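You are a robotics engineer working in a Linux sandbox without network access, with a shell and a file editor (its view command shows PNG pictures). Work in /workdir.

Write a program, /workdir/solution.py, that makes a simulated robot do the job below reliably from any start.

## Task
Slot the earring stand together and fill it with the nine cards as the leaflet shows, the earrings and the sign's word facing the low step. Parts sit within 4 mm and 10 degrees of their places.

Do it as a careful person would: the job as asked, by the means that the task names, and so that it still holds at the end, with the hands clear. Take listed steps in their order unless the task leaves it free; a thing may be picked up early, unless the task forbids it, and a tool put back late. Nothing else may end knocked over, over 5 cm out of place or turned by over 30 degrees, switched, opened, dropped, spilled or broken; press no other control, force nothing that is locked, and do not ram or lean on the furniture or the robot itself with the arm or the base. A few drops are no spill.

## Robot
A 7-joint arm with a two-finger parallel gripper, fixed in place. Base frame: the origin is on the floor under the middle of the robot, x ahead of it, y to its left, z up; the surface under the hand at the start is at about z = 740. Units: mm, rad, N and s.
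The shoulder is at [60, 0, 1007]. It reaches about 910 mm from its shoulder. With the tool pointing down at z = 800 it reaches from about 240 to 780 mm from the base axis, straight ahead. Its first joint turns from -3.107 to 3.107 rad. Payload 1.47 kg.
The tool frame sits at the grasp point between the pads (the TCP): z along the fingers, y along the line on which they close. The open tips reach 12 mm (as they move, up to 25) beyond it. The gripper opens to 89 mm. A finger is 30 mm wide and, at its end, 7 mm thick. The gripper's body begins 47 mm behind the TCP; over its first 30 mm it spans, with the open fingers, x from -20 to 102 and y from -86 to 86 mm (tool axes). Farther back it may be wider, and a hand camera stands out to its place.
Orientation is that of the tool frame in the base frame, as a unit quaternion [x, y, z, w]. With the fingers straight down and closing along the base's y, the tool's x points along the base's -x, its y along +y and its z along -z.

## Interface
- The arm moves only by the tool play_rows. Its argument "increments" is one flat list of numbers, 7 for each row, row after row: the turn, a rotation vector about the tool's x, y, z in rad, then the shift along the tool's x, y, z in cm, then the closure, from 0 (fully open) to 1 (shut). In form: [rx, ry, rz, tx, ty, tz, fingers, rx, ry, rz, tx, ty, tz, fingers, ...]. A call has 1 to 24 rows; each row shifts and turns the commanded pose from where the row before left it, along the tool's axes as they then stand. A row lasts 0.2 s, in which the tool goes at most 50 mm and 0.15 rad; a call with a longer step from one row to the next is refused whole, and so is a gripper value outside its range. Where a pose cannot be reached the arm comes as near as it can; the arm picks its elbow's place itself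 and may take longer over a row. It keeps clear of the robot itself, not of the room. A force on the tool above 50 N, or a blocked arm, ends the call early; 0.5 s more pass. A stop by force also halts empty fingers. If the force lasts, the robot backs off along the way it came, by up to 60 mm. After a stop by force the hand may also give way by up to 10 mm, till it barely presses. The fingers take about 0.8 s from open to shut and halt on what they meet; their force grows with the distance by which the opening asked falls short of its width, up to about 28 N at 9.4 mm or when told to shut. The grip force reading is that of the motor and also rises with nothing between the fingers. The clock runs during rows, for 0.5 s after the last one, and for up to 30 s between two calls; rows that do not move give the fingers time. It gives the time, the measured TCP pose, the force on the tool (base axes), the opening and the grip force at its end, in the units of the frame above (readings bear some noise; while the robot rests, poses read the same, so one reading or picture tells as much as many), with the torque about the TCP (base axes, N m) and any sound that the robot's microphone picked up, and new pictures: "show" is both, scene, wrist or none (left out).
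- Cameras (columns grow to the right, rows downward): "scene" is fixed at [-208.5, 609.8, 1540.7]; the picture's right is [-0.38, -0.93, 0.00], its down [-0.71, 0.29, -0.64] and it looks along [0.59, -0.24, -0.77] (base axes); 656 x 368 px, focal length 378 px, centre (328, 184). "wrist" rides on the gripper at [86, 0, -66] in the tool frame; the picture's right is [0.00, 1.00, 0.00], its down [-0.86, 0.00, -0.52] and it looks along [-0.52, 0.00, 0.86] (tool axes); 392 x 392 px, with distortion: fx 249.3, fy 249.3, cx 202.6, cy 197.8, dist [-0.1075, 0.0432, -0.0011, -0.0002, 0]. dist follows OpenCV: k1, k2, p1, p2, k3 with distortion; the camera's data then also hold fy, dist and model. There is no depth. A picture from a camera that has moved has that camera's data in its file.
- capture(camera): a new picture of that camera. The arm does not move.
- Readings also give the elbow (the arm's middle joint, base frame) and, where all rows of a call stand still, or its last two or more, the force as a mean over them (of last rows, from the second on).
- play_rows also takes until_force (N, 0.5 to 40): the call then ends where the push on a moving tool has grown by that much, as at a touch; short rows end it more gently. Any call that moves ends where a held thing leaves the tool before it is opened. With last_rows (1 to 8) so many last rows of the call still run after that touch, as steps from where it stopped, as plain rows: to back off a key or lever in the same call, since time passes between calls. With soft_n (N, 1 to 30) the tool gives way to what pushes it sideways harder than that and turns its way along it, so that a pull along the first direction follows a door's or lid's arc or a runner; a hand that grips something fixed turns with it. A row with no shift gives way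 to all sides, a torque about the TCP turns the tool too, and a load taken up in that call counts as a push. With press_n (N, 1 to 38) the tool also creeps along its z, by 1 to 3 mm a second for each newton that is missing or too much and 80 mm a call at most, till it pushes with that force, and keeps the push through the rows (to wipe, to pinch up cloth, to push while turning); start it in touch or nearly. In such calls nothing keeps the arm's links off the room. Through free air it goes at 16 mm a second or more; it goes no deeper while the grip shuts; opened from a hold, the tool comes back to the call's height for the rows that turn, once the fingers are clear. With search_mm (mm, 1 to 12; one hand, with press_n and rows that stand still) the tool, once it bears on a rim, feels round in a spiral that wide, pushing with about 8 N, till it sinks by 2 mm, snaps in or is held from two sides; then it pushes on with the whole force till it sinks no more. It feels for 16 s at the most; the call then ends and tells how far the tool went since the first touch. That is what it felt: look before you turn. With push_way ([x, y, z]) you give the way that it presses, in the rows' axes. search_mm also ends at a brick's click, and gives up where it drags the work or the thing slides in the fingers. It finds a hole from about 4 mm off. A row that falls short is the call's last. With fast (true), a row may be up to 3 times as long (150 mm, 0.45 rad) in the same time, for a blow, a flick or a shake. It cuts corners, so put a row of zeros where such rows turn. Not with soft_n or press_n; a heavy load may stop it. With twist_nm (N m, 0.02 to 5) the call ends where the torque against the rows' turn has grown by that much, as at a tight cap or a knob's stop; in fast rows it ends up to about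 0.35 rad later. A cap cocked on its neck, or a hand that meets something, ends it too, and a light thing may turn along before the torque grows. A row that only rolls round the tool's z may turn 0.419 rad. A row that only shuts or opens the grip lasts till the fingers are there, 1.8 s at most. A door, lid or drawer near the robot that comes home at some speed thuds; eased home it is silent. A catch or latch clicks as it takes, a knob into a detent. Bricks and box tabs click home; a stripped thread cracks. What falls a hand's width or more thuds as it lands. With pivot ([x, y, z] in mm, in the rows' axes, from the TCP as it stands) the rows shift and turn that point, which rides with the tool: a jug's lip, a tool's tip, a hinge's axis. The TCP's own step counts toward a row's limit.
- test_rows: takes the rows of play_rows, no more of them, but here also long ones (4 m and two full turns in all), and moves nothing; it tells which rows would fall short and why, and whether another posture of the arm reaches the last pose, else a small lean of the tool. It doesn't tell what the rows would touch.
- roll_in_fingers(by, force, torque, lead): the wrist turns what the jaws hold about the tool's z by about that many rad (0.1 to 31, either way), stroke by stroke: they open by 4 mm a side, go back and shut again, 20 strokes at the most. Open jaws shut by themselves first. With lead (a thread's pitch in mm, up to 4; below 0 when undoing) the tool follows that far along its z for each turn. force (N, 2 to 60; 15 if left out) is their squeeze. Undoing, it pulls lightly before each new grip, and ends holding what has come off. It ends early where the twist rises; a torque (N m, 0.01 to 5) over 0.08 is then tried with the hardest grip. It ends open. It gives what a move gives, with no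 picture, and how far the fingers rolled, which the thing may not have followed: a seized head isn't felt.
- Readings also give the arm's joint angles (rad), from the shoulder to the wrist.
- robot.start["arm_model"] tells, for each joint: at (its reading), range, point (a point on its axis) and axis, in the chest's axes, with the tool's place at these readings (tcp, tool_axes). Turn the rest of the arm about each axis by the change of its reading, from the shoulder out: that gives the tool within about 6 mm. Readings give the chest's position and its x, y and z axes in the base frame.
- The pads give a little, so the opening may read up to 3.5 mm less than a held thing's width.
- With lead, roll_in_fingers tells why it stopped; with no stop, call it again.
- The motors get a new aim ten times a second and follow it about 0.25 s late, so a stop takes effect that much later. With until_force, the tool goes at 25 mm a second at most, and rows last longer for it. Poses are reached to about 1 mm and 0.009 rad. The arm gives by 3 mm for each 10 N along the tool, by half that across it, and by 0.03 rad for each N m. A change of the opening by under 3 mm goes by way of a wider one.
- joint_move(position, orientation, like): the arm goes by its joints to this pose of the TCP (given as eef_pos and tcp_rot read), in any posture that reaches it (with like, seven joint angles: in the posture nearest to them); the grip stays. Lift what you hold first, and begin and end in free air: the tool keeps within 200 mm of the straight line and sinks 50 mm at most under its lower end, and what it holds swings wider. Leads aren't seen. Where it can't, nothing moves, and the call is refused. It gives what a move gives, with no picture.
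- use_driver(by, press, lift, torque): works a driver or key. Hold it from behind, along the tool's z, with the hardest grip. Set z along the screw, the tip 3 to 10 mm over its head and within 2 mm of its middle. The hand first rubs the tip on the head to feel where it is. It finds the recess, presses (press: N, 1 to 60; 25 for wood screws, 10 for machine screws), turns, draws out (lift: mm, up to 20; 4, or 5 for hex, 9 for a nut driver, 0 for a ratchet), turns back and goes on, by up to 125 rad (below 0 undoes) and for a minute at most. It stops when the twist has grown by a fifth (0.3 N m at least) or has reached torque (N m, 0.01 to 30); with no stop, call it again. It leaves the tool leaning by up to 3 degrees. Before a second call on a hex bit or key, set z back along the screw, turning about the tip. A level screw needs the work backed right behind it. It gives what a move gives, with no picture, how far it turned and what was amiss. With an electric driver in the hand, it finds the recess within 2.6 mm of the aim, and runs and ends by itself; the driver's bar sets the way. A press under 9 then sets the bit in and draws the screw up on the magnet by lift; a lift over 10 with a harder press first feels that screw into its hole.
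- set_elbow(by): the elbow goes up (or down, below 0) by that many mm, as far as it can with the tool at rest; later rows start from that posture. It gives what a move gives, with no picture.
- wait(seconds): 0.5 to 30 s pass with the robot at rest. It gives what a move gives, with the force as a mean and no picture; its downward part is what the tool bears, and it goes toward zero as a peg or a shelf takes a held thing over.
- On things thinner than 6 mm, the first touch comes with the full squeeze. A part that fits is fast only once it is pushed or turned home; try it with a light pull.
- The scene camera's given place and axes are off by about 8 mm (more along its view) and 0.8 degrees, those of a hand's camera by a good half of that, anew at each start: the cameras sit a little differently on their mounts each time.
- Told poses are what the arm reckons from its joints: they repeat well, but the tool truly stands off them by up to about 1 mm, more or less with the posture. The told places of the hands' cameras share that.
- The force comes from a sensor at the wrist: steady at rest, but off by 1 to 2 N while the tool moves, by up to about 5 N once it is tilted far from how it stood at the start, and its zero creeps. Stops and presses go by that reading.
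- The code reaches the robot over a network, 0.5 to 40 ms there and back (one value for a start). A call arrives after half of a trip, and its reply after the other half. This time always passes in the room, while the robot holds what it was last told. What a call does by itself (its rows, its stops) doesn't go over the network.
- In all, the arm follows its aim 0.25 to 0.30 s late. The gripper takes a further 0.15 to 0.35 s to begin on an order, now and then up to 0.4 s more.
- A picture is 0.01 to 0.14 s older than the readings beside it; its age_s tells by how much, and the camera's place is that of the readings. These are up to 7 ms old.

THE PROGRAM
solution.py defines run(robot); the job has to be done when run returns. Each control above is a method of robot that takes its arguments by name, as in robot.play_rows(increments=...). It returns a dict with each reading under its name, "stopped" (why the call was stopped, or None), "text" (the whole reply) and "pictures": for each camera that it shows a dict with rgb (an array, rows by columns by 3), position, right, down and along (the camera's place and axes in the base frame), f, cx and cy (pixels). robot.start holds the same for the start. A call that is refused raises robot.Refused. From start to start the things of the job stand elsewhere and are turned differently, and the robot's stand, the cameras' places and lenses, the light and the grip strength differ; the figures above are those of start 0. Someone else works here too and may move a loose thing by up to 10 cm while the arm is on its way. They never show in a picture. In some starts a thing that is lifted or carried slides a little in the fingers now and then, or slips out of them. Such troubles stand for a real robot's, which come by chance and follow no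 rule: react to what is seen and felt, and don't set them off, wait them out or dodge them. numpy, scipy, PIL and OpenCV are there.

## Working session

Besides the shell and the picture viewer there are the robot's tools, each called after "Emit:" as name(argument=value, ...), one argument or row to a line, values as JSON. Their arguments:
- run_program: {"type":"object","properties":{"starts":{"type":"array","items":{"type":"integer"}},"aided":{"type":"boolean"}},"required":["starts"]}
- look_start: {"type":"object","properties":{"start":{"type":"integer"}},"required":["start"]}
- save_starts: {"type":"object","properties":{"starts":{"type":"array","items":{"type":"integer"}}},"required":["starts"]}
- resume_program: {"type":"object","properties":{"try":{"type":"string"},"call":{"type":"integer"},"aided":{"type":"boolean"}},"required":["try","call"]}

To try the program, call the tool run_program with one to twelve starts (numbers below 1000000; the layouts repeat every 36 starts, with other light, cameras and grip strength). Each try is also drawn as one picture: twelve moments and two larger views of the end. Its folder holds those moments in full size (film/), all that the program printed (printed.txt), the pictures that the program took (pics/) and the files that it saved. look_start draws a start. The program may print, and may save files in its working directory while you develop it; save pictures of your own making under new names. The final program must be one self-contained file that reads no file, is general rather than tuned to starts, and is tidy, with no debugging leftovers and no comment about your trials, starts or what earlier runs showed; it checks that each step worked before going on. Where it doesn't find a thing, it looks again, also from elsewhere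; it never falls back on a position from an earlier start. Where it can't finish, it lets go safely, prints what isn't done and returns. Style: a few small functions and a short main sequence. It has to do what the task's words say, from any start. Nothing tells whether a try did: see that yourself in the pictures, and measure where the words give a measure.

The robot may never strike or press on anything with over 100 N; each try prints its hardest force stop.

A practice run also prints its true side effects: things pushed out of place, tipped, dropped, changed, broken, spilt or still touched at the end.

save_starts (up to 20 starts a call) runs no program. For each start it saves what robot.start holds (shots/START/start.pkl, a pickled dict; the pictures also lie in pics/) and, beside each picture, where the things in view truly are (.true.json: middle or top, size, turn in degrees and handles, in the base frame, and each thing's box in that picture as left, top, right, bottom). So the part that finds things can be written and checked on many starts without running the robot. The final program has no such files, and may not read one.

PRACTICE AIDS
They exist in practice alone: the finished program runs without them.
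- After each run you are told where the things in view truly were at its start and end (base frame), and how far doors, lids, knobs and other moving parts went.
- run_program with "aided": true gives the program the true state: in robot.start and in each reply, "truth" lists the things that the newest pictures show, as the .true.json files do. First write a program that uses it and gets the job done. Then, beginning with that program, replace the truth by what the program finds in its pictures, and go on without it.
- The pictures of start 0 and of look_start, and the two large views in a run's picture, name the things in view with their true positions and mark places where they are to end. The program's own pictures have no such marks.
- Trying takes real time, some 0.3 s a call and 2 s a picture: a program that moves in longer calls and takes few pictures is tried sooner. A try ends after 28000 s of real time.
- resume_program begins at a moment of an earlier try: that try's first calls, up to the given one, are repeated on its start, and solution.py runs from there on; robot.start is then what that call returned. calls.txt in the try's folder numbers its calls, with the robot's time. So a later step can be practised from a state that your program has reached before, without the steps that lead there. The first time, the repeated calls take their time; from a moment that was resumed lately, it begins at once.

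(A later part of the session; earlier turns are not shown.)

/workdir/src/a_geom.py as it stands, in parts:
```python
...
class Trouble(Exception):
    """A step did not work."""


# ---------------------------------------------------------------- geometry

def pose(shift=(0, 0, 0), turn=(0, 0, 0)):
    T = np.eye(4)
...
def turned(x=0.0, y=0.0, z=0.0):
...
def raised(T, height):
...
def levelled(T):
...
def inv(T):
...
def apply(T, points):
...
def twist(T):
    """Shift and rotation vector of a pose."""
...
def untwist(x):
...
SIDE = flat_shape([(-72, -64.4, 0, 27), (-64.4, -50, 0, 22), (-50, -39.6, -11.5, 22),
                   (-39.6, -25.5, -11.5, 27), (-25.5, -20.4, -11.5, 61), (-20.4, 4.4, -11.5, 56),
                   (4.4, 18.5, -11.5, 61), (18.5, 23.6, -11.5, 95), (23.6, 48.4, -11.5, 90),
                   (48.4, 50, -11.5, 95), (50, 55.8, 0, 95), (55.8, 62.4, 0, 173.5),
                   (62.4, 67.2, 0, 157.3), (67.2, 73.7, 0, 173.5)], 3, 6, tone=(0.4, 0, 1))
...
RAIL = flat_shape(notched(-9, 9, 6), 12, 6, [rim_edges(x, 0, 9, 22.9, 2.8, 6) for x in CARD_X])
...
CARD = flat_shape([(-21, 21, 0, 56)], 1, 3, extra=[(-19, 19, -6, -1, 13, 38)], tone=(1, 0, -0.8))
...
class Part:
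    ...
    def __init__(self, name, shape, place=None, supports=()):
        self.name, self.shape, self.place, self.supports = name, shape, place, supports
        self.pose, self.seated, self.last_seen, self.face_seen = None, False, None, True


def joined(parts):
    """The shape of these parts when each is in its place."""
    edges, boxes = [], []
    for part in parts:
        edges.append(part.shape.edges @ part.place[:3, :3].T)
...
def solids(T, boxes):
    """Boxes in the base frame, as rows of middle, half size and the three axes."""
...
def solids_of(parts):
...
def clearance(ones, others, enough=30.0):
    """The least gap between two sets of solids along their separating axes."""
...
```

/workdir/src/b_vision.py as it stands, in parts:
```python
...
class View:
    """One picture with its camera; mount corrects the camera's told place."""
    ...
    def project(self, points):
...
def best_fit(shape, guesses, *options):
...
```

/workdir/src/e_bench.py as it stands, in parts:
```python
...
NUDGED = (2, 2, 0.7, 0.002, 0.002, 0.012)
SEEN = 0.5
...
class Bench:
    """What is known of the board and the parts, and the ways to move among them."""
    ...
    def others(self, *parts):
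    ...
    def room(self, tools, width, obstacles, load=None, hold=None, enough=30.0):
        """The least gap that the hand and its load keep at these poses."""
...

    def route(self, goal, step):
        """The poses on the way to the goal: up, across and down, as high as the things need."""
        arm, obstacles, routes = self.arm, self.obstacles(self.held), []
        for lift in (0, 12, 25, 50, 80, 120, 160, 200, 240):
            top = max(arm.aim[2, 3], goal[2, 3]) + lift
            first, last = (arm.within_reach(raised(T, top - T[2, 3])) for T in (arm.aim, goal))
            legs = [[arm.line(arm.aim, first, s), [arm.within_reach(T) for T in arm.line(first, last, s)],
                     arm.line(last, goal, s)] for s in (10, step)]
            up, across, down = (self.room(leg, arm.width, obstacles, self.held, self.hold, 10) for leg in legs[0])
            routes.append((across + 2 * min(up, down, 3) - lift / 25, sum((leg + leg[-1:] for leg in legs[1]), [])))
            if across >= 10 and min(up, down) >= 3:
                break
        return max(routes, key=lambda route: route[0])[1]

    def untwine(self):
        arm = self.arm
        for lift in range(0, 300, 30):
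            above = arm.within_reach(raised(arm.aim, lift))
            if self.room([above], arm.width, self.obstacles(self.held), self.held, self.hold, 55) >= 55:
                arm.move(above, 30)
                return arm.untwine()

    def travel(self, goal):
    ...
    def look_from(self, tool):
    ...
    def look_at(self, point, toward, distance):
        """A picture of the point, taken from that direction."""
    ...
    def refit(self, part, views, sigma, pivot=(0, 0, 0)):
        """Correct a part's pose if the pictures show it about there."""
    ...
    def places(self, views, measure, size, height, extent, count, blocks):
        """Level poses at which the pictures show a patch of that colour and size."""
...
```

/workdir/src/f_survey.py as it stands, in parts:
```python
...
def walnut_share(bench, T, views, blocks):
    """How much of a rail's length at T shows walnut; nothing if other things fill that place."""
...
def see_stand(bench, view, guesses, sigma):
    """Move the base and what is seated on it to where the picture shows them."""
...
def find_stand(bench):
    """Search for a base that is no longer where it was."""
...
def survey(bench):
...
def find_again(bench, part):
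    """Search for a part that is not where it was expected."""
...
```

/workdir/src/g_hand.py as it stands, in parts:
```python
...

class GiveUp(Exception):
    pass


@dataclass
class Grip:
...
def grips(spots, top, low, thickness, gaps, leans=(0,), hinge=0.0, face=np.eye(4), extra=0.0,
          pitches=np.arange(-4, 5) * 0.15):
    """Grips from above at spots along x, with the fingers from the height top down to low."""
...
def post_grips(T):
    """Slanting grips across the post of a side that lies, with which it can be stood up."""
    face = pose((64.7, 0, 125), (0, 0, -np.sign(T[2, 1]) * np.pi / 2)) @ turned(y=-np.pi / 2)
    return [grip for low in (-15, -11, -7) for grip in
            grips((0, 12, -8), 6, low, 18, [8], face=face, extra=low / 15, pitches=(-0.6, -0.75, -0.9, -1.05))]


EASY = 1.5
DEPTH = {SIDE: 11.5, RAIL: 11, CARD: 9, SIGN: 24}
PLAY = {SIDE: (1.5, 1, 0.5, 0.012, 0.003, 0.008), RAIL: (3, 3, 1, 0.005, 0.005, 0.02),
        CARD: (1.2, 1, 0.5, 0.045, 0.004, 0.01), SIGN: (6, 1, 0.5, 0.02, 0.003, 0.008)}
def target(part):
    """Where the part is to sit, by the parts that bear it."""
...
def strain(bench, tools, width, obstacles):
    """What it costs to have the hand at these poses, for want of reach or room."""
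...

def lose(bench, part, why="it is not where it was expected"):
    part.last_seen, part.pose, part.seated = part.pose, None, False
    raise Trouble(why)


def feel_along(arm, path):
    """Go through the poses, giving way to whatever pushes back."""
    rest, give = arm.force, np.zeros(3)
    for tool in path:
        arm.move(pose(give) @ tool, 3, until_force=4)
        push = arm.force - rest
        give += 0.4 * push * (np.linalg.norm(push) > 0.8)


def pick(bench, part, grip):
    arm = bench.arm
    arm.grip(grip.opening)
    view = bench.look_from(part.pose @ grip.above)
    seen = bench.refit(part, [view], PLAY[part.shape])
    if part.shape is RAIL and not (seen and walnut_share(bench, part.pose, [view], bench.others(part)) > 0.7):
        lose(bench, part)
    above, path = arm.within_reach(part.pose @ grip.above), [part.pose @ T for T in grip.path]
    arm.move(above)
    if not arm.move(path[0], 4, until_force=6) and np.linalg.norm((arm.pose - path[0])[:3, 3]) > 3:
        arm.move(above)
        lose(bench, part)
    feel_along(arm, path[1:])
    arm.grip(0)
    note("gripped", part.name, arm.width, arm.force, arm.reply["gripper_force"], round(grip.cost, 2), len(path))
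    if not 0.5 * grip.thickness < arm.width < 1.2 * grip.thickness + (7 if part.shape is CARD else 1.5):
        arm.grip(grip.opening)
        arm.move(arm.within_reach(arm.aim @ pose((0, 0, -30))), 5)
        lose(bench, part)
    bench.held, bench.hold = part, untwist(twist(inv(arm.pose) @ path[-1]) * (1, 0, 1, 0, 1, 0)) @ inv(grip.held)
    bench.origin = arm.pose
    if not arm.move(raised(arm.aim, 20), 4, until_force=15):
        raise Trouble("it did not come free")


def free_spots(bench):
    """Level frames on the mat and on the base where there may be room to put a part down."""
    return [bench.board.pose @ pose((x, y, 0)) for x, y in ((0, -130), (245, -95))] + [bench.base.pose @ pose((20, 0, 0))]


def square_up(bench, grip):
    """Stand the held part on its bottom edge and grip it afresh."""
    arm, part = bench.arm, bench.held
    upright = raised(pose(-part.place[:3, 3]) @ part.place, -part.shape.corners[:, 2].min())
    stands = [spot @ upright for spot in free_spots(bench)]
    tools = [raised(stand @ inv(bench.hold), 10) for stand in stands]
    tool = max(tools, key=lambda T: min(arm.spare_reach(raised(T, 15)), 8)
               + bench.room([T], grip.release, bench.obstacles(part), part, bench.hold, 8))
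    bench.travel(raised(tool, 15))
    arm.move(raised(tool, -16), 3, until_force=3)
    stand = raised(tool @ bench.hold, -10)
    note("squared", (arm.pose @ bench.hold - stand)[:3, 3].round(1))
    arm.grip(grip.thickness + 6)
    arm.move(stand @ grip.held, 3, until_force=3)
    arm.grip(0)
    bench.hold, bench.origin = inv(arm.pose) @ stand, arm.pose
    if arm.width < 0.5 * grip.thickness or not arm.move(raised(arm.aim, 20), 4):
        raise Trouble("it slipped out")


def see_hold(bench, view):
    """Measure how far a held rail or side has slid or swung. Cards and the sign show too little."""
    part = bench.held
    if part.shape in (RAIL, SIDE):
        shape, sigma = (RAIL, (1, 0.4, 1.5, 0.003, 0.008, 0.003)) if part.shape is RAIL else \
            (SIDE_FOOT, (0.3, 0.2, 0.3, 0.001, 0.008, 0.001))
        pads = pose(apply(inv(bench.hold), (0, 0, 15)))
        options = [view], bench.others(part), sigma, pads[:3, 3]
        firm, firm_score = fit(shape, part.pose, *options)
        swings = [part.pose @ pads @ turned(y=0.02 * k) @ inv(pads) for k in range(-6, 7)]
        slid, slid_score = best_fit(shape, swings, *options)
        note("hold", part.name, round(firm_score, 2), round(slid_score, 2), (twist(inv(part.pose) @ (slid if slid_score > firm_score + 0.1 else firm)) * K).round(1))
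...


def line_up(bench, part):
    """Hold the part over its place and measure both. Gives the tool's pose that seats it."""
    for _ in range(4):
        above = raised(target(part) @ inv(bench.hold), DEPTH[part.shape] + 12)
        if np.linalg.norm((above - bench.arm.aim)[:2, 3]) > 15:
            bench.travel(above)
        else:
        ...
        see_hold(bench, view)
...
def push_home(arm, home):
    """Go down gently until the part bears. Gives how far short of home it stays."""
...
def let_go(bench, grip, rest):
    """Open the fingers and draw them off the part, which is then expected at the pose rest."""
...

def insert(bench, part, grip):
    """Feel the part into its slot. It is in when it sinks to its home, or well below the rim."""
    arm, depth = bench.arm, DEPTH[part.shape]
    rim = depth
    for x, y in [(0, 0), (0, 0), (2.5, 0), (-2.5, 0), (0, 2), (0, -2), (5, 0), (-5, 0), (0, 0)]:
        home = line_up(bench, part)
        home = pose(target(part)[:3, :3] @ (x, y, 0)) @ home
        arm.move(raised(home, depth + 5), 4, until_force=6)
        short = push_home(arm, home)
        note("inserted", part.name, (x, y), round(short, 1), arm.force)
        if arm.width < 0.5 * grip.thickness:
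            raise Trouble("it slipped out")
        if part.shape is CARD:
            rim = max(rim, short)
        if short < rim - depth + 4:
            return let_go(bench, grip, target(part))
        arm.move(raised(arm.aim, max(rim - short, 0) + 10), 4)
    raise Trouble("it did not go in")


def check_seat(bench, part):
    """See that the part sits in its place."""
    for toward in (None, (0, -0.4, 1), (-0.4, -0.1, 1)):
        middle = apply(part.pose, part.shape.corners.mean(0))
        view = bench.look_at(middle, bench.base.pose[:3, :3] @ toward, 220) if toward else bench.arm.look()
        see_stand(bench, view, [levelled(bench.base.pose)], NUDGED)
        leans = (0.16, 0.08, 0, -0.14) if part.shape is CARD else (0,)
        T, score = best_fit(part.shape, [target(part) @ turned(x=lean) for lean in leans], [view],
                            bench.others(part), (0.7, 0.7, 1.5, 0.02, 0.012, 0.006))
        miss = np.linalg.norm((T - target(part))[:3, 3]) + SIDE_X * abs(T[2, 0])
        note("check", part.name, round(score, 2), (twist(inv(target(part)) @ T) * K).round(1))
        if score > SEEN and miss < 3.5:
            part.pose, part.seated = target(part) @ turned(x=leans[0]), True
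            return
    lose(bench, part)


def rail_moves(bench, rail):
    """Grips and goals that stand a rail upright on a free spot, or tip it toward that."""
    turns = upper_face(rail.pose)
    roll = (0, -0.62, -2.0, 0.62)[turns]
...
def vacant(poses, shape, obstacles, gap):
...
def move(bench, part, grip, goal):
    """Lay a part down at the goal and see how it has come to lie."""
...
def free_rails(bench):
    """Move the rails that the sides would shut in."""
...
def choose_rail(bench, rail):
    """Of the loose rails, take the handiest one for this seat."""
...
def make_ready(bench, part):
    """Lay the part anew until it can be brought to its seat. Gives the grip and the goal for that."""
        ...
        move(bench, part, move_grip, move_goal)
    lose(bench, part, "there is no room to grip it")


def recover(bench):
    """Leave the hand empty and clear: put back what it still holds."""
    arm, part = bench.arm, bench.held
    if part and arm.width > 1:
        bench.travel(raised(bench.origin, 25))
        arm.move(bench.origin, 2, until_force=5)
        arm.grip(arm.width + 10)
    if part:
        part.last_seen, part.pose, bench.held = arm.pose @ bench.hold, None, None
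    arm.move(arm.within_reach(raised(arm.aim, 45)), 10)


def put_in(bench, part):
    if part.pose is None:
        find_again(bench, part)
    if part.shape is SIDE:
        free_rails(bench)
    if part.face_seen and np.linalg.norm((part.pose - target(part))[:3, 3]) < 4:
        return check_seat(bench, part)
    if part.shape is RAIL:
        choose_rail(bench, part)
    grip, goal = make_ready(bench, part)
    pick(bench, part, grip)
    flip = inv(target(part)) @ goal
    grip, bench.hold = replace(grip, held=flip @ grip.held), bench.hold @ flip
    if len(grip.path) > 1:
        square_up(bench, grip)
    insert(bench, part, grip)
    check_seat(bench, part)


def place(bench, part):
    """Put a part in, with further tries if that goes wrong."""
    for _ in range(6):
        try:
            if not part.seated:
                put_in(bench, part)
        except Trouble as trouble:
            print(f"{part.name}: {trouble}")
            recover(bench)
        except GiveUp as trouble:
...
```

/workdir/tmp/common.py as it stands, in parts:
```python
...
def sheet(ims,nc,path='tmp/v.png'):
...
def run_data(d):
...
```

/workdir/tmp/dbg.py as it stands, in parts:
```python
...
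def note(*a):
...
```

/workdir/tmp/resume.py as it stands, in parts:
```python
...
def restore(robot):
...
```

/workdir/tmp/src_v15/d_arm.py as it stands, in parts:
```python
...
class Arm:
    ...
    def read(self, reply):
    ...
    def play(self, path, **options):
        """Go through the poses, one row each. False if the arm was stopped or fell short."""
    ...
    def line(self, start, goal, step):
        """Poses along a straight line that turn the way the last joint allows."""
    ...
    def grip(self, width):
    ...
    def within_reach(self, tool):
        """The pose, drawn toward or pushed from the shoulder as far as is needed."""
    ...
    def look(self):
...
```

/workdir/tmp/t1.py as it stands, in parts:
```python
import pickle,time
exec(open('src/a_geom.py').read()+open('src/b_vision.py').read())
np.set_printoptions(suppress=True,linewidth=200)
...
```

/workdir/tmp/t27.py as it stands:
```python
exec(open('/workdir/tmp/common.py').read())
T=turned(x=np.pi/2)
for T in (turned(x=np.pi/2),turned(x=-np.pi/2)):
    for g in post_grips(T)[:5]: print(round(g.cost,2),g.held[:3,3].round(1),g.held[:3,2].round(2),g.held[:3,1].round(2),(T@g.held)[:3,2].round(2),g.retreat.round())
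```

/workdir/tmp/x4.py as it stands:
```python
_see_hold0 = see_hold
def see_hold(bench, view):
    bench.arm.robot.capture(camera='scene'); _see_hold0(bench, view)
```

```bash
cd /workdir && python - <<'E'
p='src/g_hand.py'; s=open(p).read()
s=s.replace('''    return [grip for low in (-15, -11, -7) for grip in
            grips((0, 12, -8), 6, low, 18, [8], face=face, extra=low / 15, pitches=(-0.6, -0.75, -0.9, -1.05))]
''','''    options = [grips((0, 12, -12), 6, low, 18, [8], face=face, extra=0.4 + low / 15, pitches=(0.6, 0.75, 0.9, 1.05))
               for low in (-15, -11, -7)]
    return [grip for grip in itertools.chain(*options) if grip.held[2, 2] < 0]
''')
open(p,'w').write(s)
E
python tmp/t27.py | head -3; cat tmp/t18.py; OMP_NUM_THREADS=1 python tmp/t18.py 2>&1 | cut -c1-200 | tail -30
```

```text
-0.04 [ 64.7  14.3 138.8] [ 0.   -0.83 -0.56] [1. 0. 0.] [ 0.    0.56 -0.83] [-0. 47.  0.]
0.11 [ 64.7  13.8 141.7] [ 0.   -0.73 -0.68] [1. 0. 0.] [ 0.    0.68 -0.73] [-0. 47.  0.]
0.26 [ 64.7  12.8 144.2] [ 0.   -0.62 -0.78] [1. 0. 0.] [ 0.    0.78 -0.62] [-0. 47.  0.]
exec(open('tmp/common.py').read())
F=pickle.load(open('tmp/fallen.pkl','rb'))
def desc(b,p,r):
    c,g,goal=r
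    if not g: return '   -   '
    tool=inv(b.board.pose)@p.pose@g.path[0]
    return f'{c:.2f} t{g.thickness:.0f} n{len(g.path)} z{tool[:3,2].round(1)} e{g.retreat.round()[::2]}'
for f in falls(sorted(glob.glob('runs/01[56]_*'))):
    if f['tag'] not in F: continue
    b,p=f['bench'],f['part']; p.pose=F[f['tag']]; p.face_seen=p.shape is not CARD or p.pose[2,1]<0; t=time.time()
    a=plan_seating(b,p,p.pose); t1=time.time(); m=plan_move(b,p)
    print(f['tag'],p.name,'| seat',desc(b,p,a),'| move',desc(b,p,m),m[1] and apply(inv(b.board.pose)@m[2],p.shape.middle).round(),'%.0f %.0fs'%(t1-t,time.time()-t1))
44:101 yellow disc | seat    -    | move 0.36 t2 n7 z[-0.   0.9 -0.5] e[ 0. 40.] [237. -95.  20.] 0 0s
44:126 teal disc | seat    -    | move    -    None 0 3s
44:188 teal drop | seat    -    | move 1.36 t2 n11 z[ 0.3 -0.2 -0.9] e[ 0. 40.] [245. -87.  20.] 0 3s
44:253 yellow bar | seat    -    | move 1.38 t2 n11 z[-0.7 -0.  -0.8] e[40.  0.] [249. -99.  15.] 0 3s
44:275 sign | seat    -    | move 1.16 t42 n1 z[ 0.  0. -1.] e[0. 0.] [   0. -166.    2.] 1 5s
46:103 yellow disc | seat    -    | move 0.56 t2 n7 z[ 0.   1.  -0.3] e[  0. -40.] [ 240. -100.   20.] 0 1s
46:142 red disc | seat    -    | move 0.09 t22 n1 z[ 0.   0.6 -0.8] e[0. 0.] [345. -75.   1.] 0 1s
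46:178 yellow drop | seat    -    | move 0.89 t2 n7 z[ 0.7  0.3 -0.7] e[ 0. 40.] [  -8. -130.   20.] 0 0s
46:217 teal bar | seat    -    | move 0.50 t2 n9 z[ 0.   0.2 -1. ] e[ 0. 40.] [ 240. -100.   20.] 0 0s
46:274 sign | seat 0.66 t4 n1 z[-0.4 -0.  -0.9] e[ 0. 52.] | move 0.67 t4 n1 z[-0.4 -0.  -0.9] e[ 0. 52.] [ 245. -107.   15.] 0 0s
48:126 teal disc | seat 1.15 t2 n11 z[-0.   0.2 -1. ] e[ 0. 40.] | move 1.16 t2 n11 z[-0.   0.2 -1. ] e[ 0. 40.] [ 240. -100.   20.] 0 4s
48:152 red disc | seat    -    | move 1.39 t2 n11 z[ 0.4 -0.3 -0.9] e[-40.  -0.] [  -4. -126.   15.] 0 4s
48:179 red drop | seat    -    | move 0.51 t2 n5 z[-0.2  0.7 -0.6] e[ 0. 40.] [ 240. -100.   20.] 0 0s
48:206 yellow drop | seat    -    | move 3.75 t2 n11 z[ 0.5  0.2 -0.8] e[  0. -40.] [ 250. -100.   20.] 0 4s
48:288 sign | seat    -    | move 0.68 t4 n11 z[ 0.  -0.1 -1. ] e[  0. -52.] [251. -95.  24.] 1 3s
57:147 red drop | seat    -    | move 0.35 t2 n7 z[-0.  -0.4 -0.9] e[ 0. 40.] [250. -90.  20.] 0 0s
57:231 red bar | seat    -    | move 1.07 t2 n11 z[ 0. -0. -1.] e[-40.  -0.] [ 245. -101.   15.] 0 4s
57:270 sign | seat 0.23 t4 n1 z[-0.1 -0.  -1. ] e[ 0. 52.] | move 0.24 t4 n1 z[-0.1 -0.  -1. ] e[ 0. 52.] [ 245. -107.   15.] 0 0s
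58:33 left side | seat    -    | move 0.32 t72 n1 z[-0. -0. -1.] e[0. 0.] [  5. -53.  21.] 0 0s
59:110 left side | seat    -    | move 0.48 t6 n1 z[ 0.   1.  -0.2] e[  0. -66.] [ 29. -14.  67.] 0 0s
62:50 right side | seat    -    | move 0.17 t72 n1 z[ 0.   0.2 -1. ] e[0. 0.] [  5. -54.  21.] 0 0s
63:33 left side | seat    -    | move 0.11 t72 n1 z[-0. -0. -1.] e[0. 0.] [  4. -53.  20.] 0 0s
```

```bash
cd /workdir && cat > tmp/x5.py <<'E'
def run(robot):
    bench, part = restore(robot)
    part.pose = None
    place(bench, part)
    print(part.name, 'seated' if part.seated else 'NOT seated')
E
cat tmp/x4.py >> tmp/x5.py; python tmp/resume.py 58:33 tmp/x5.py
```

```text
016_start58 33 left side
```

Emit:
resume_program(
  try="016_start58",
  call=33,
  aided=true,
)

```text
start 58: the program ran to its end; ended at 281 s after 78 calls; force stops 0; side effects: none; picture: runs/022_start58/film.png
truly, at the start (base frame, mm): stepped side middle [504.0, 299.0, 847.0], turned -45.0 degrees; stepped side middle [568.0, 235.0, 847.0], turned -45.0 degrees; slotted rail middle [385.0, 117.0, 761.0], turned -45.0 degrees; red disc earring card middle [77.0, 509.0, 786.0], turned -45.0 degrees; teal disc earring card middle [160.0, 504.0, 786.0], turned -45.0 degrees; yellow disc earring card middle [-5.0, 514.0, 786.0], turned -45.0 degrees; slotted rail middle [424.0, 155.0, 761.0], turned -45.0 degrees; teal drop earring card middle [72.0, 591.0, 786.0], turned -45.0 degrees; yellow drop earring card middle [82.0, 426.0, 786.0], turned -45.0 degrees; red drop earring card middle [121.0, 465.0, 786.0], turned -45.0 degrees; slotted rail middle [462.0, 193.0, 761.0], turned -45.0 degrees; yellow bar earring card middle [38.0, 470.0, 786.0], turned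 -45.0 degrees; red bar earring card middle [33.0, 552.0, 786.0], turned -45.0 degrees; teal bar earring card middle [116.0, 547.0, 786.0], turned -45.0 degrees; earrings sign middle [202.0, 619.0, 773.0], turned -45.0 degrees; earring stand base middle [325.0, 403.0, 761.0], turned -45.0 degrees
truly, at the end (base frame, mm): stepped side middle [265.0, 463.0, 851.0], turned -45.0 degrees; stepped side middle [568.0, 235.0, 847.0], turned -45.0 degrees; slotted rail middle [385.0, 117.0, 761.0], turned -45.0 degrees; red disc earring card middle [76.0, 508.0, 785.0], turned -45.0 degrees; teal disc earring card middle [159.0, 503.0, 785.0], turned -45.0 degrees; yellow disc earring card middle [-6.0, 513.0, 785.0], turned -45.0 degrees; slotted rail middle [424.0, 155.0, 761.0], turned -45.0 degrees; teal drop earring card middle [71.0, 590.0, 785.0], turned -45.0 degrees; yellow drop earring card middle [81.0, 425.0, 785.0], turned -45.0 degrees; red drop earring card middle [120.0, 464.0, 785.0], turned -45.0 degrees; slotted rail middle [462.0, 193.0, 761.0], turned -45.0 degrees; yellow bar earring card middle [37.0, 469.0, 785.0], turned -45.0 degrees; red bar earring card middle [32.0, 551.0, 785.0], turned -45.0 degrees; teal bar earring card middle [115.0, 546.0, 785.0], turned -45.0 degrees; earrings sign middle [202.0, 619.0, 773.0], turned -45.0 degrees; earring stand leaflet middle [431.0, 648.0, 873.0], turned -44.0 degrees
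left side seated
```

```bash
cd /workdir && cut -c1-150 runs/022_start58/notes.txt | head -40; cat src/*.py tmp/x4.py tmp/dbg.py > solution.py
```

```text
8 votes 3.0 [110.  70.  24.]
16 spot left side 0.71 [124.  84.  18. -82. -60.  86.]
16 move left side 0.26 72.5 1 [  20.   13.   21.   -0. -127.  127.]
20   fit pick SIDE 0.72 [ 0.3 -0.5 -0.4  0.7  0.   0.4]
23 gripped left side 72.0 [ 0.2  0.2 -0.2] 21.0 0.26 1
39 spot left side 0.73 [  20.   13.   20.   -0. -127.  127.]
39 move left side -0.04 18 1 [   1. -130.   12.    0.    0.  180.]
43   fit pick SIDE 0.77 [-0.7  0.2 -0.6  0.7  0.  -0.3]
46 gripped left side 18.0 [ 0.5 -0.8 -0.3] 20.7 -0.04 1
62 spot left side 0.7 [  -0. -131.   10.   -0.    0.  180.]
66   fit pick SIDE 0.72 [-0.   0.9  0.2  0.4 -0.1 -0.2]
69 gripped left side 6.0 [ 0.2 -0.4  0. ] 20.7 0.04 1
72   held truth left side [-0.7  0.2  0.5] 0 0.2
73   held truth left side [-0.7  0.2  0.5] 0 0.2
73 hold left side 0.66 0.66 [-0.3  0.3  0.1  0.   0.1  0. ]
73   fit see_stand STAND 0.77 [ 0.3  0.  -0.6  0.   0.  -0.2]
73   fit line_up BASE 0.78 [ 0.  -0.  -0.1 -0.   0.  -0. ]
75 inserted left side (0, 0) 0.3 [0.  0.  0.5]
78   fit see_stand STAND 0.76 [-0.1  0.  -0.  -0.   0.   0. ]
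78 check left side 0.79 [-0.3  0.   0.9  0.1  0.2  0.1]
```

Emit:
run_program(
  starts=[19,26,30,32],
  aided=true,
)

```text
start 19: the program ran to its end; ended at 504 s after 276 calls; force stops 0; side effects: none; picture: runs/023_start19/film.png
truly, at the start (base frame, mm): stepped side middle [540.0, 264.0, 847.0], turned -45.0 degrees; stepped side middle [603.0, 200.0, 847.0], turned -45.0 degrees; slotted rail middle [390.0, 88.0, 761.0], turned 132.0 degrees; red disc earring card middle [113.0, 473.0, 786.0], turned -45.0 degrees; teal disc earring card middle [195.0, 468.0, 786.0], turned -45.0 degrees; yellow disc earring card middle [30.0, 478.0, 786.0], turned -45.0 degrees; slotted rail middle [419.0, 129.0, 761.0], turned -42.0 degrees; teal drop earring card middle [107.0, 556.0, 786.0], turned -45.0 degrees; yellow drop earring card middle [117.0, 390.0, 786.0], turned -45.0 degrees; red drop earring card middle [156.0, 429.0, 786.0], turned -45.0 degrees; slotted rail middle [497.0, 158.0, 761.0], turned -45.0 degrees; yellow bar earring card middle [74.0, 434.0, 786.0], turned -45.0 degrees; red bar earring card middle [69.0, 517.0, 786.0], turned -45.0 degrees; teal bar earring card middle [151.0, 512.0, 786.0], turned -45.0 degrees; earrings sign middle [237.0, 583.0, 773.0], turned -45.0 degrees; earring stand board middle [343.0, 350.0, 753.0], turned -45.0 degrees
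truly, at the end (base frame, mm): stepped side middle [301.0, 428.0, 851.0], turned -45.0 degrees; stepped side middle [421.0, 308.0, 851.0], turned -45.0 degrees; slotted rail middle [386.0, 394.0, 863.0], turned 135.0 degrees; red disc earring card middle [282.0, 365.0, 823.0], turned -45.0 degrees; teal disc earring card middle [320.0, 326.0, 823.0], turned -45.0 degrees; yellow disc earring card middle [358.0, 289.0, 823.0], turned -45.0 degrees; slotted rail middle [324.0, 331.0, 795.0], turned -45.0 degrees; teal drop earring card middle [312.0, 396.0, 857.0], turned -45.0 degrees; yellow drop earring card middle [351.0, 357.0, 857.0], turned -45.0 degrees; red drop earring card middle [389.0, 320.0, 857.0], turned -45.0 degrees; slotted rail middle [355.0, 362.0, 829.0], turned -45.0 degrees; yellow bar earring card middle [344.0, 427.0, 891.0], turned -45.0 degrees; red bar earring card middle [382.0, 389.0, 891.0], turned -45.0 degrees; teal bar earring card middle [420.0, 351.0, 891.0], turned -45.0 degrees; earrings sign middle [407.0, 414.0, 941.0], turned -45.0 degrees; earring stand base middle [361.0, 368.0, 761.0], turned -45.0 degrees
The stand is complete.

start 26: the program ran to its end; ended at 661 s after 388 calls; force stops 0; side effects: none; picture: runs/023_start26/film.png
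truly, at the start (base frame, mm): stepped side middle [469.0, 334.0, 847.0], turned -45.0 degrees; stepped side middle [532.0, 271.0, 847.0], turned -45.0 degrees; slotted rail middle [293.0, 185.0, 761.0], turned -40.0 degrees; red disc earring card middle [42.0, 544.0, 786.0], turned -45.0 degrees; teal disc earring card middle [125.0, 539.0, 786.0], turned -45.0 degrees; yellow disc earring card middle [-41.0, 549.0, 786.0], turned -45.0 degrees; slotted rail middle [388.0, 190.0, 761.0], turned -45.0 degrees; teal drop earring card middle [37.0, 626.0, 786.0], turned -45.0 degrees; yellow drop earring card middle [47.0, 461.0, 786.0], turned -45.0 degrees; red drop earring card middle [86.0, 500.0, 786.0], turned -45.0 degrees; slotted rail middle [558.0, 221.0, 761.0], turned -126.0 degrees; yellow bar earring card middle [3.0, 505.0, 786.0], turned -45.0 degrees; red bar earring card middle [-2.0, 588.0, 786.0], turned -45.0 degrees; teal bar earring card middle [81.0, 583.0, 786.0], turned -45.0 degrees; earrings sign middle [166.0, 654.0, 773.0], turned -45.0 degrees; earring stand base middle [290.0, 438.0, 761.0], turned -45.0 degrees
truly, at the end (base frame, mm): stepped side middle [230.0, 498.0, 851.0], turned -45.0 degrees; stepped side middle [350.0, 378.0, 851.0], turned -45.0 degrees; slotted rail middle [284.0, 432.0, 829.0], turned -45.0 degrees; red disc earring card middle [210.0, 434.0, 823.0], turned -45.0 degrees; teal disc earring card middle [248.0, 397.0, 823.0], turned -45.0 degrees; yellow disc earring card middle [286.0, 358.0, 823.0], turned -45.0 degrees; slotted rail middle [314.0, 464.0, 863.0], turned -45.0 degrees; teal drop earring card middle [241.0, 466.0, 857.0], turned -45.0 degrees; yellow drop earring card middle [280.0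, 427.0, 857.0], turned -45.0 degrees; red drop earring card middle [318.0, 389.0, 857.0], turned -45.0 degrees; slotted rail middle [252.0, 401.0, 795.0], turned -45.0 degrees; yellow bar earring card middle [272.0, 498.0, 891.0], turned -45.0 degrees; red bar earring card middle [310.0, 460.0, 891.0], turned -45.0 degrees; teal bar earring card middle [348.0, 421.0, 891.0], turned -45.0 degrees; earrings sign middle [335.0, 484.0, 941.0], turned -45.0 degrees; earring stand base middle [290.0, 438.0, 761.0], turned -45.0 degrees
left side: it did not go in
The stand is complete.

start 30: the program ran to its end; ended at 482 s after 253 calls; force stops 0; side effects: none; picture: runs/023_start30/film.png
truly, at the start (base frame, mm): stepped side middle [618.0, 5.0, 847.0], turned -90.0 degrees; stepped side middle [618.0, -85.0, 847.0], turned -90.0 degrees; slotted rail middle [650.0, -165.0, 759.0], turned -161.0 degrees; red disc earring card middle [464.0, 455.0, 786.0], turned -90.0 degrees; teal disc earring card middle [519.0, 393.0, 786.0], turned -90.0 degrees; yellow disc earring card middle [409.0, 517.0, 786.0], turned -90.0 degrees; slotted rail middle [409.0, -17.0, 761.0], turned 121.0 degrees; teal drop earring card middle [519.0, 517.0, 786.0], turned -90.0 degrees; yellow drop earring card middle [409.0, 393.0, 786.0], turned -90.0 degrees; red drop earring card middle [464.0, 393.0, 786.0], turned -90.0 degrees; slotted rail middle [513.0, -40.0, 761.0], turned -90.0 degrees; yellow bar earring card middle [409.0, 455.0, 786.0], turned -90.0 degrees; red bar earring card middle [464.0, 517.0, 786.0], turned -90.0 degrees; teal bar earring card middle [519.0, 455.0, 786.0], turned -90.0 degrees; earrings sign middle [630.0, 445.0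, 773.0], turned -90.0 degrees; earring stand base middle [565.0, 205.0, 761.0], turned -90.0 degrees
truly, at the end (base frame, mm): stepped side middle [565.0, 290.0, 851.0], turned -90.0 degrees; stepped side middle [565.0, 120.0, 851.0], turned -90.0 degrees; slotted rail middle [512.0, 206.0, 795.0], turned -90.0 degrees; red disc earring card middle [506.0, 260.0, 823.0], turned -90.0 degrees; teal disc earring card middle [506.0, 206.0, 823.0], turned -90.0 degrees; yellow disc earring card middle [506.0, 152.0, 823.0], turned -90.0 degrees; slotted rail middle [556.0, 205.0, 829.0], turned 90.0 degrees; teal drop earring card middle [550.0, 259.0, 857.0], turned -90.0 degrees; yellow drop earring card middle [549.0, 205.0, 857.0], turned -90.0 degrees; red drop earring card middle [550.0, 152.0, 858.0], turned -90.0 degrees; slotted rail middle [600.0, 205.0, 863.0], turned -90.0 degrees; yellow bar earring card middle [594.0, 260.0, 891.0], turned -90.0 degrees; red bar earring card middle [594.0, 206.0, 891.0], turned -90.0 degrees; teal bar earring card middle [593.0, 151.0, 891.0], turned -90.0 degrees; earrings sign middle [629.0, 205.0, 941.0], turned -90.0 degrees; earring stand base middle [565.0, 205.0, 761.0], turned -90.0 degrees
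The stand is complete.

start 32: the program ran to its end; ended at 476 s after 263 calls; force stops 0; side effects: none; picture: runs/023_start32/film.png
truly, at the start (base frame, mm): stepped side middle [469.0, 405.0, 847.0], turned -45.0 degrees; stepped side middle [532.0, 342.0, 847.0], turned -45.0 degrees; slotted rail middle [284.0, 248.0, 758.0], turned 126.0 degrees; red disc earring card middle [42.0, 615.0, 786.0], turned -45.0 degrees; teal disc earring card middle [125.0, 610.0, 786.0], turned -45.0 degrees; yellow disc earring card middle [-41.0, 620.0, 786.0], turned -45.0 degrees; slotted rail middle [320.0, 315.0, 761.0], turned 135.0 degrees; teal drop earring card middle [37.0, 697.0, 786.0], turned -45.0 degrees; yellow drop earring card middle [47.0, 532.0, 786.0], turned -45.0 degrees; red drop earring card middle [86.0, 571.0, 786.0], turned -45.0 degrees; slotted rail middle [426.0, 299.0, 761.0], turned -45.0 degrees; yellow bar earring card middle [3.0, 576.0, 786.0], turned -45.0 degrees; red bar earring card middle [-2.0, 658.0, 786.0], turned -45.0 degrees; teal bar earring card middle [81.0, 653.0, 786.0], turned -45.0 degrees; earrings sign middle [166.0, 725.0, 773.0], turned -45.0 degrees; earring stand board middle [272.0, 491.0, 753.0], turned -45.0 degrees
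truly, at the end (base frame, mm): stepped side middle [230.0, 570.0, 851.0], turned -45.0 degrees; stepped side middle [350.0, 449.0, 851.0], turned -45.0 degrees; slotted rail middle [315.0, 534.0, 863.0], turned 135.0 degrees; red disc earring card middle [209.0, 506.0, 823.0], turned -45.0 degrees; teal disc earring card middle [248.0, 468.0, 823.0], turned -45.0 degrees; yellow disc earring card middle [286.0, 430.0, 823.0], turned -45.0 degrees; slotted rail middle [252.0, 472.0, 795.0], turned 135.0 degrees; teal drop earring card middle [240.0, 537.0, 857.0], turned -45.0 degrees; yellow drop earring card middle [279.0, 499.0, 857.0], turned -45.0 degrees; red drop earring card middle [317.0, 461.0, 857.0], turned -45.0 degrees; slotted rail middle [283.0, 503.0, 829.0], turned -45.0 degrees; yellow bar earring card middle [272.0, 568.0, 891.0], turned -45.0 degrees; red bar earring card middle [310.0, 529.0, 891.0], turned -45.0 degrees; teal bar earring card middle [348.0, 491.0, 891.0], turned -45.0 degrees; earrings sign middle [335.0, 554.0, 941.0], turned -45.0 degrees; earring stand base middle [290.0, 509.0, 761.0], turned -45.0 degrees
The stand is complete.
```

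```bash
cd /workdir && grep -v "see_stand\|line_up" runs/023_start26/notes.txt | cut -c1-130 | sed -n '7,20p'; cat > tmp/t28.py <<'E'
exec(open('/workdir/tmp/common.py').read())
ims=[]
for d in sys.argv[1:]:
    L,F=run_data(d); seen=set()
    for i,(n,k,r) in enumerate(L):
        if k.get('camera')=='scene':
            last=[r for n,k,r in L[:i+1] if 'eef_pos' in r][-1]; v=View(r['pictures']['scene']); p=np.array(last['eef_pos'])
            key=tuple((p/30).round())
            if key in seen: continue
            seen.add(key); w=last['gripper_width']
            if not (3<w<8 or len(seen) in (4,8,12)): continue
            u=v.project(p-(0,0,70 if 5<w<8 else 20)); ims.append(cv2.resize(cv2.getRectSubPix(v.rgb[...,::-1].astype('u1'),(90,100),tuple(u)),None,fx=2.8,fy=2.8,interpolation=cv2.INTER_CUBIC))
sheet(ims[:24],6)
E
python tmp/t28.py runs/023_start{19,26,30,32}
```

```text
26   fit pick SIDE 0.64 [ 0.8  0.1 -0.1 -0.1  0.2  0.1]
29 gripped left side 6.0 [ 0.1  0.  -0.1] 27.7 0.04 1
32   held truth left side [  0.3  -0.5 -14.8] 0 0.1
33   held truth left side [  0.3  -0.5 -14.8] 0 0.1
33 hold left side 0.6 0.71 [ 4.9  0.  -2.   0.  -1.9  0. ]
36 inserted left side (0, 0) 17.5 [0.5 0.3 0.3]
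39   held truth left side [ -3.3  -1.3 -11.8] 3 0.3
40   held truth left side [ -3.3  -1.3 -11.8] 3 0.3
40 hold left side 0.63 0.67 [-1.2  0.1  0.5  0.   0.4  0. ]
43 inserted left side (0, 0) 13.5 [ 0.2 -0.1  0.7]
46   held truth left side [-7.6 -1.4 -7.1] 6 0.1
47   held truth left side [-7.6 -1.4 -7.1] 6 0.1
47 hold left side 0.19 0.63 [-11.5  -0.1   5.4  -0.    4.5  -0. ]
50 inserted left side (2.5, 0) 13.3 [0.  0.3 0.3]
```

View /workdir/tmp/v.png

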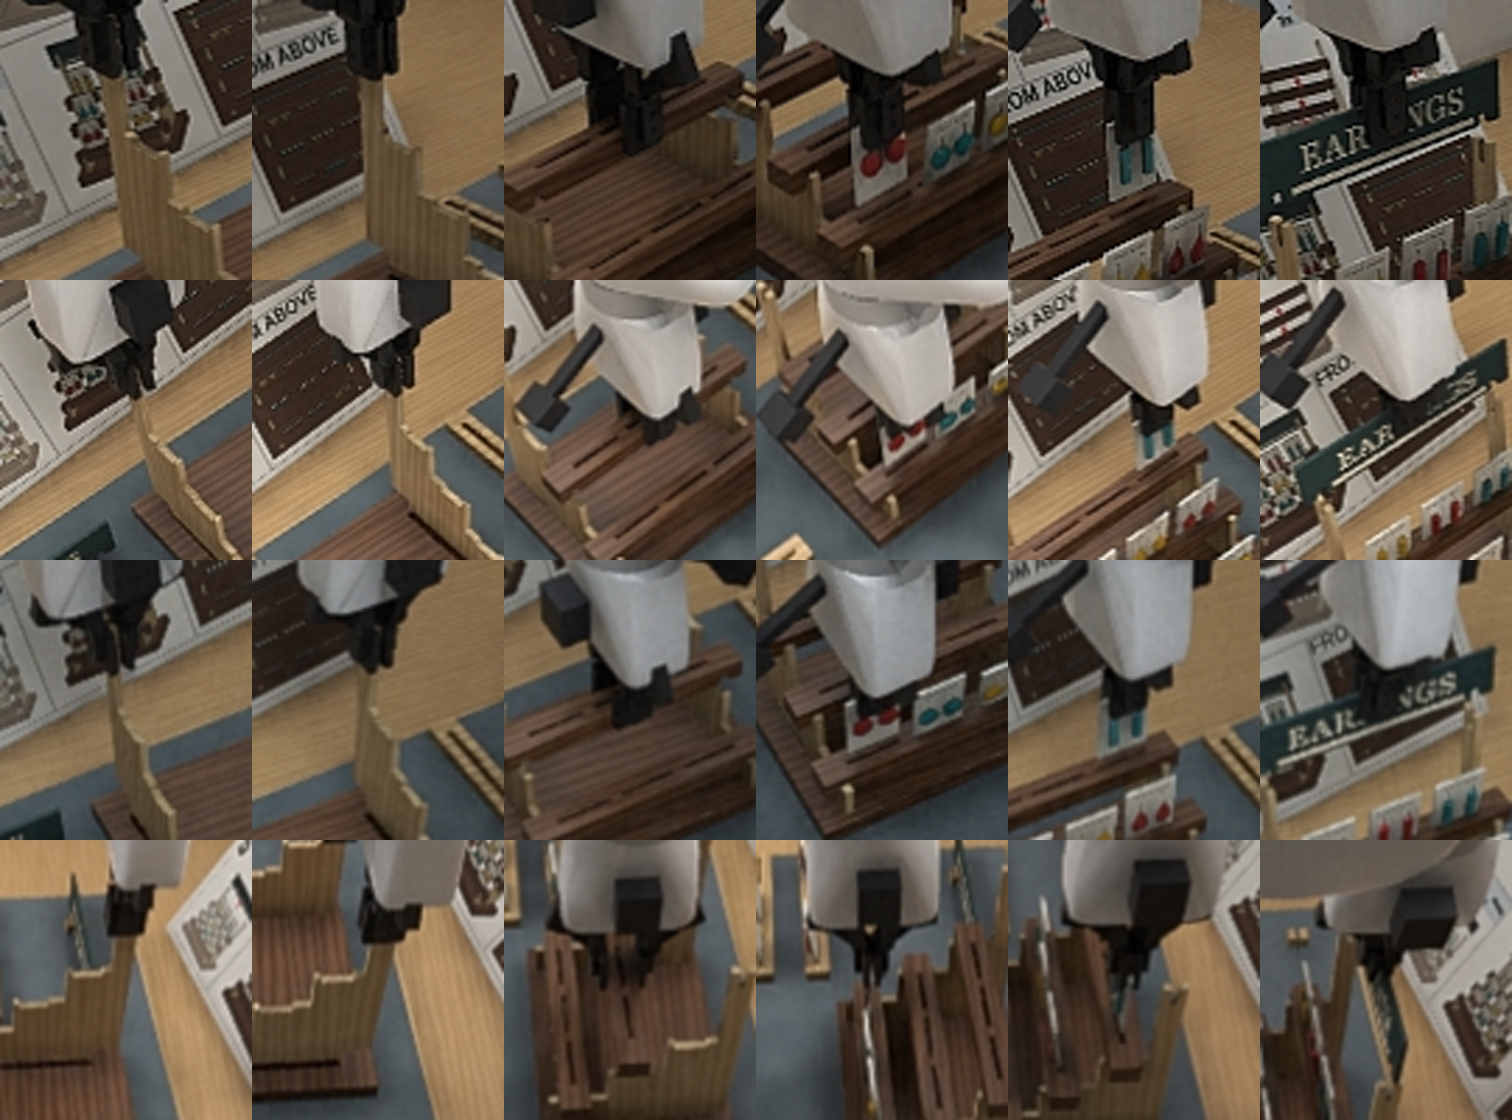

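```bash
cd /workdir && python - <<'E'
p='src/g_hand.py'; s=open(p).read()
def sub(a,b,new):
    global s
    i=s.index(a); j=s.index(b,i) if b else len(s)
    s=s[:i]+new+s[j:]
sub('class GiveUp','@dataclass','')
sub('def pick(','def free_spots(','''def close_on(bench, part, grip, tool):
    """Shut the fingers, which should now be at the pose tool, and lift the part clear."""
    arm = bench.arm
    arm.grip(0)
    note("gripped", part.name, arm.width, arm.force, arm.reply["gripper_force"], round(grip.cost, 2), len(grip.path))
    if not 0.5 * grip.thickness < arm.width < 1.2 * grip.thickness + (7 if part.shape is CARD else 1.5):
        arm.grip(grip.opening)
        arm.move(arm.within_reach(arm.aim @ pose((0, 0, -30))), 5)
        lose(part, "the fingers missed it")
    off_centre = untwist(twist(inv(arm.pose) @ tool) * (1, 0, 1, 0, 1, 0))
    bench.held, bench.hold, bench.origin = part, off_centre @ inv(grip.held), arm.pose
    if not arm.move(raised(arm.aim, 20), 4, until_force=15):
        raise Trouble("it did not come free")


def pick(bench, part, grip):
    arm = bench.arm
    arm.grip(grip.opening)
    view = bench.look_from(part.pose @ grip.above)
    seen = bench.refit(part, [view], PLAY[part.shape])
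    if part.shape is RAIL and not (seen and walnut_share(bench, part.pose, [view], bench.others(part)) > 0.7):
        lose(part, "it has been moved")
    above, path = arm.within_reach(part.pose @ grip.above), [part.pose @ T for T in grip.path]
    arm.move(above)
    if not arm.move(path[0], 4, until_force=6) and np.linalg.norm((arm.pose - path[0])[:3, 3]) > 3:
        arm.move(above)
        lose(part, "the fingers met something")
    feel_along(arm, path[1:])
    close_on(bench, part, grip, path[-1])


''')
sub('def lose(','def feel_along(','''def lose(part, why):
    part.forget()
    raise Trouble(why)


''')
sub('def square_up(','def see_hold(','''def square_up(bench, grip):
    """Stand the held flat part on its bottom edge, see where it is, and grip it afresh."""
    arm, part, obstacles = bench.arm, bench.held, bench.obstacles(bench.held)
    upright = raised(pose(-part.place[:3, 3]) @ part.place, -part.shape.corners[:, 2].min())
    stands = vacant([spot @ upright for spot in free_spots(bench)], part.shape, obstacles, 8)
    if not stands:
        return
    stand = min(stands, key=lambda T: strain(bench, [T @ grip.held, raised(T @ grip.held, 30)], grip.release, obstacles))
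    bench.travel(raised(stand @ inv(bench.hold), HOVER + 5))
    arm.move(raised(stand @ inv(bench.hold), -8), 3, until_force=2.5)
    note("squared", (arm.pose @ bench.hold - stand)[:3, 3].round(1))
    arm.grip(grip.thickness + 6)
    bench.held, part.pose = None, stand
    arm.move(stand @ grip.held, 3, until_force=3)
    bench.refit(part, [arm.look()], (6, 0.7, 0.2, PLAY[part.shape][3], 0.001, 0.015))
    tool = stand @ pose(apply(inv(stand), part.pose[:3, 3]) * (1, 0, 0)) @ grip.held
    arm.move(tool, 3, until_force=3)
    close_on(bench, part, grip, tool)


''')
s=s.replace('''EASY = 1.5
''','''EASY, HOVER = 1.5, 22.0
''')
s=s.replace("DEPTH[part.shape] + 12)","DEPTH[part.shape] + HOVER)")
sub('def insert(','def rail_moves(','''def insert(bench, part, grip):
    """Feel the part into its slot. After a miss it may have slid in the fingers, so it is gripped afresh."""
    arm = bench.arm
    for count, offset in enumerate([(0, 0), (0, 0), (2, 0), (-2, 0), (0, 0), (0, 2), (0, -2), (4, 0), (-4, 0)]):
        if count % 3 == 1 and part.shape is not RAIL:
            square_up(bench, grip)
        home = line_up(bench, part)
        home = pose(target(part)[:3, :2] @ offset) @ home
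        above = raised(home, DEPTH[part.shape] + HOVER)
        arm.move(raised(above, 5 - HOVER), 4, until_force=4)
        short = push_home(arm, home)
        note("inserted", part.name, offset, round(short, 1), arm.force)
        if arm.width < 0.5 * grip.thickness:
            raise Trouble("it slipped out")
        if short < 4:
            return let_go(bench, grip, target(part))
        arm.move(raised(arm.aim, above[2, 3] - arm.aim[2, 3]), 4)
    raise Trouble("it did not go in")


def looks_seated(bench, part, view):
    leans = (0.16, 0.08, 0, -0.14) if part.shape is CARD else (0,)
    T, score = best_fit(part.shape, [target(part) @ turned(x=lean) for lean in leans], [view],
                        bench.others(part), (0.7, 0.7, 1.5, 0.02, 0.012, 0.006))
    miss = np.linalg.norm((T - target(part))[:3, 3]) + part.shape.corners[:, 0].max() * abs(T[2, 0])
    note("check", part.name, round(score, 2), (twist(inv(target(part)) @ T) * K).round(1))
    return score > SEEN and miss < 3.5


def check_seats(bench, parts):
    """See from the front, and if need be from its left and right, which of these parts sit in their places."""
    middle = np.mean([apply(target(part), part.shape.middle) for part in parts], 0)
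    aside = -np.sign(parts[0].place[0, 3]) if parts[0].shape is SIDE else 0
    for part in parts:
        part.pose = target(part) @ turned(x=0.16 * (part.shape is CARD))
    for toward in ((0.6 * aside, -0.5, 1), (-0.4, -0.3, 1), (0.4, -0.6, 1)):
        view = bench.look_at(middle, bench.base.pose[:3, :3] @ toward, 230)
        if not see_stand(bench, view, [levelled(bench.base.pose)], NUDGED):
            find_stand(bench)
        for part in parts:
            part.seated = looks_seated(bench, part, view)
        parts = [part for part in parts if not part.seated]
        if not parts:
            return True
    for part in parts:
        part.forget()
    return False


''')
s=s.replace('''    lose(bench, part, "there is no room to grip it")
''','''    raise Stuck("there is no room to grip it")
''')
sub('def recover(',None,'''def recover(bench):
    """Leave the hand empty and clear: put back what it still holds."""
    arm, part = bench.arm, bench.held
    if part and arm.width > 1:
        arm.play(bench.route(raised(bench.origin, HOVER), 20))
        arm.move(bench.origin, 3, until_force=4)
        arm.grip(arm.width + 10)
    if part:
        part.pose, bench.held = arm.pose @ bench.hold, None
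        part.forget()
    arm.move(arm.within_reach(raised(arm.aim, 45)), 10)


def put_in(bench, part):
    if part.pose is None:
        find_again(bench, part)
    if part.shape is SIDE:
        free_rails(bench)
    if part.face_seen and np.linalg.norm((part.pose - target(part))[:3, 3]) > 4 or not part.face_seen:
        carry_in(bench, part)
    if not check_seats(bench, [part]):
        raise Trouble("it does not sit in its place")


def carry_in(bench, part):
    if part.shape is RAIL:
        choose_rail(bench, part)
    loose = solids_of([other for other in bench.parts[2:] if other is not part and not other.seated])
    if min(clearance(solids(raised(target(part), z), part.shape.boxes), loose) for z in (0, HOVER)) < 0:
        raise Stuck("something lies in its place")
    grip, goal = make_ready(bench, part)
    pick(bench, part, grip)
    flip = inv(target(part)) @ goal
    grip, bench.hold = replace(grip, held=flip @ grip.held), bench.hold @ flip
    if len(grip.path) > 1:
        square_up(bench, grip)
    insert(bench, part, grip)


def place(bench, part):
    """Put a part in, with further tries if that goes wrong."""
    if part.last_seen is not None:
        part.forget()
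    for _ in range(4):
        try:
            return put_in(bench, part)
        except Trouble as trouble:
            print(f"{part.name}: {trouble}")
            recover(bench)
            if isinstance(trouble, Stuck):
                return


def complete(bench, step):
    """Do one of the leaflet's steps. A part that can't be had yet waits for the next round."""
    for _, part in itertools.product(range(3), step):
        if not part.seated and all(support.seated for support in part.supports):
            place(bench, part)


def run(robot):
    bench = Bench(robot)
    try:
        survey(bench)
        for step in (bench.sides, bench.rails, bench.cards, [bench.sign]):
            complete(bench, step)
        check_seats(bench, [part for part in bench.parts[2:] if part.seated][::-1])
        complete(bench, bench.parts[2:])
    except Trouble as trouble:
        print(trouble)
    recover(bench)
    missing = [part.name for part in bench.parts[2:] if not part.seated]
    print("Not done: " + ", ".join(missing) if missing else "The stand is complete.")
''')
open(p,'w').write(s)

p='src/a_geom.py'; s=open(p).read()
s=s.replace('''    """A step did not work."""
''','''    """A step did not work."""


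class Stuck(Trouble):
    """A step can't be done as things lie now."""
''')
s=s.replace('''None, False, None, True
''','''None, False, None, True

    def forget(self):
        """The part has to be looked for before it is handled again."""
        if self.pose is not None:
            self.last_seen, self.pose, self.seated = self.pose, None, False
''')
open(p,'w').write(s)
p='src/f_survey.py'; s=open(p).read()
s=s.replace("GiveUp","Stuck"); open(p,'w').write(s)
p='src/e_bench.py'; s=open(p).read()
sub('    def route(','    def untwine(','''    def route(self, goal, step):
        """The poses on the way to the goal: up, across and down, as high as the things need."""
        arm, obstacles, routes = self.arm, self.obstacles(self.held), []
        gap = 10 if not self.held else 24 if self.held.shape is SIDE else 14
        for lift in (0, 12, 25, 40, 60, 85, 120, 160, 200, 240):
            top = max(arm.aim[2, 3], goal[2, 3]) + lift
            first, last = (arm.within_reach(raised(T, top - T[2, 3])) for T in (arm.aim, goal))
            legs = [[arm.line(arm.aim, first, s), [arm.within_reach(T) for T in arm.line(first, last, s)],
                     arm.line(last, goal, s)] for s in (10, step)]
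            up, across, down = (self.room(leg, arm.width, obstacles, self.held, self.hold, gap) for leg in legs[0])
            routes.append((across + 2 * min(up, down, 3) - lift / 25, sum((leg + leg[-1:] for leg in legs[1]), [])))
            if across >= gap and min(up, down) >= 3:
                break
        return max(routes, key=lambda route: route[0])[1]

''')
open(p,'w').write(s)
E
grep -n "lose(" src/*.py
```

```text
src/g_hand.py:154:def lose(part, why):
src/g_hand.py:176:        lose(part, "the fingers missed it")
src/g_hand.py:189:        lose(part, "it has been moved")
src/g_hand.py:194:        lose(part, "the fingers met something")
```

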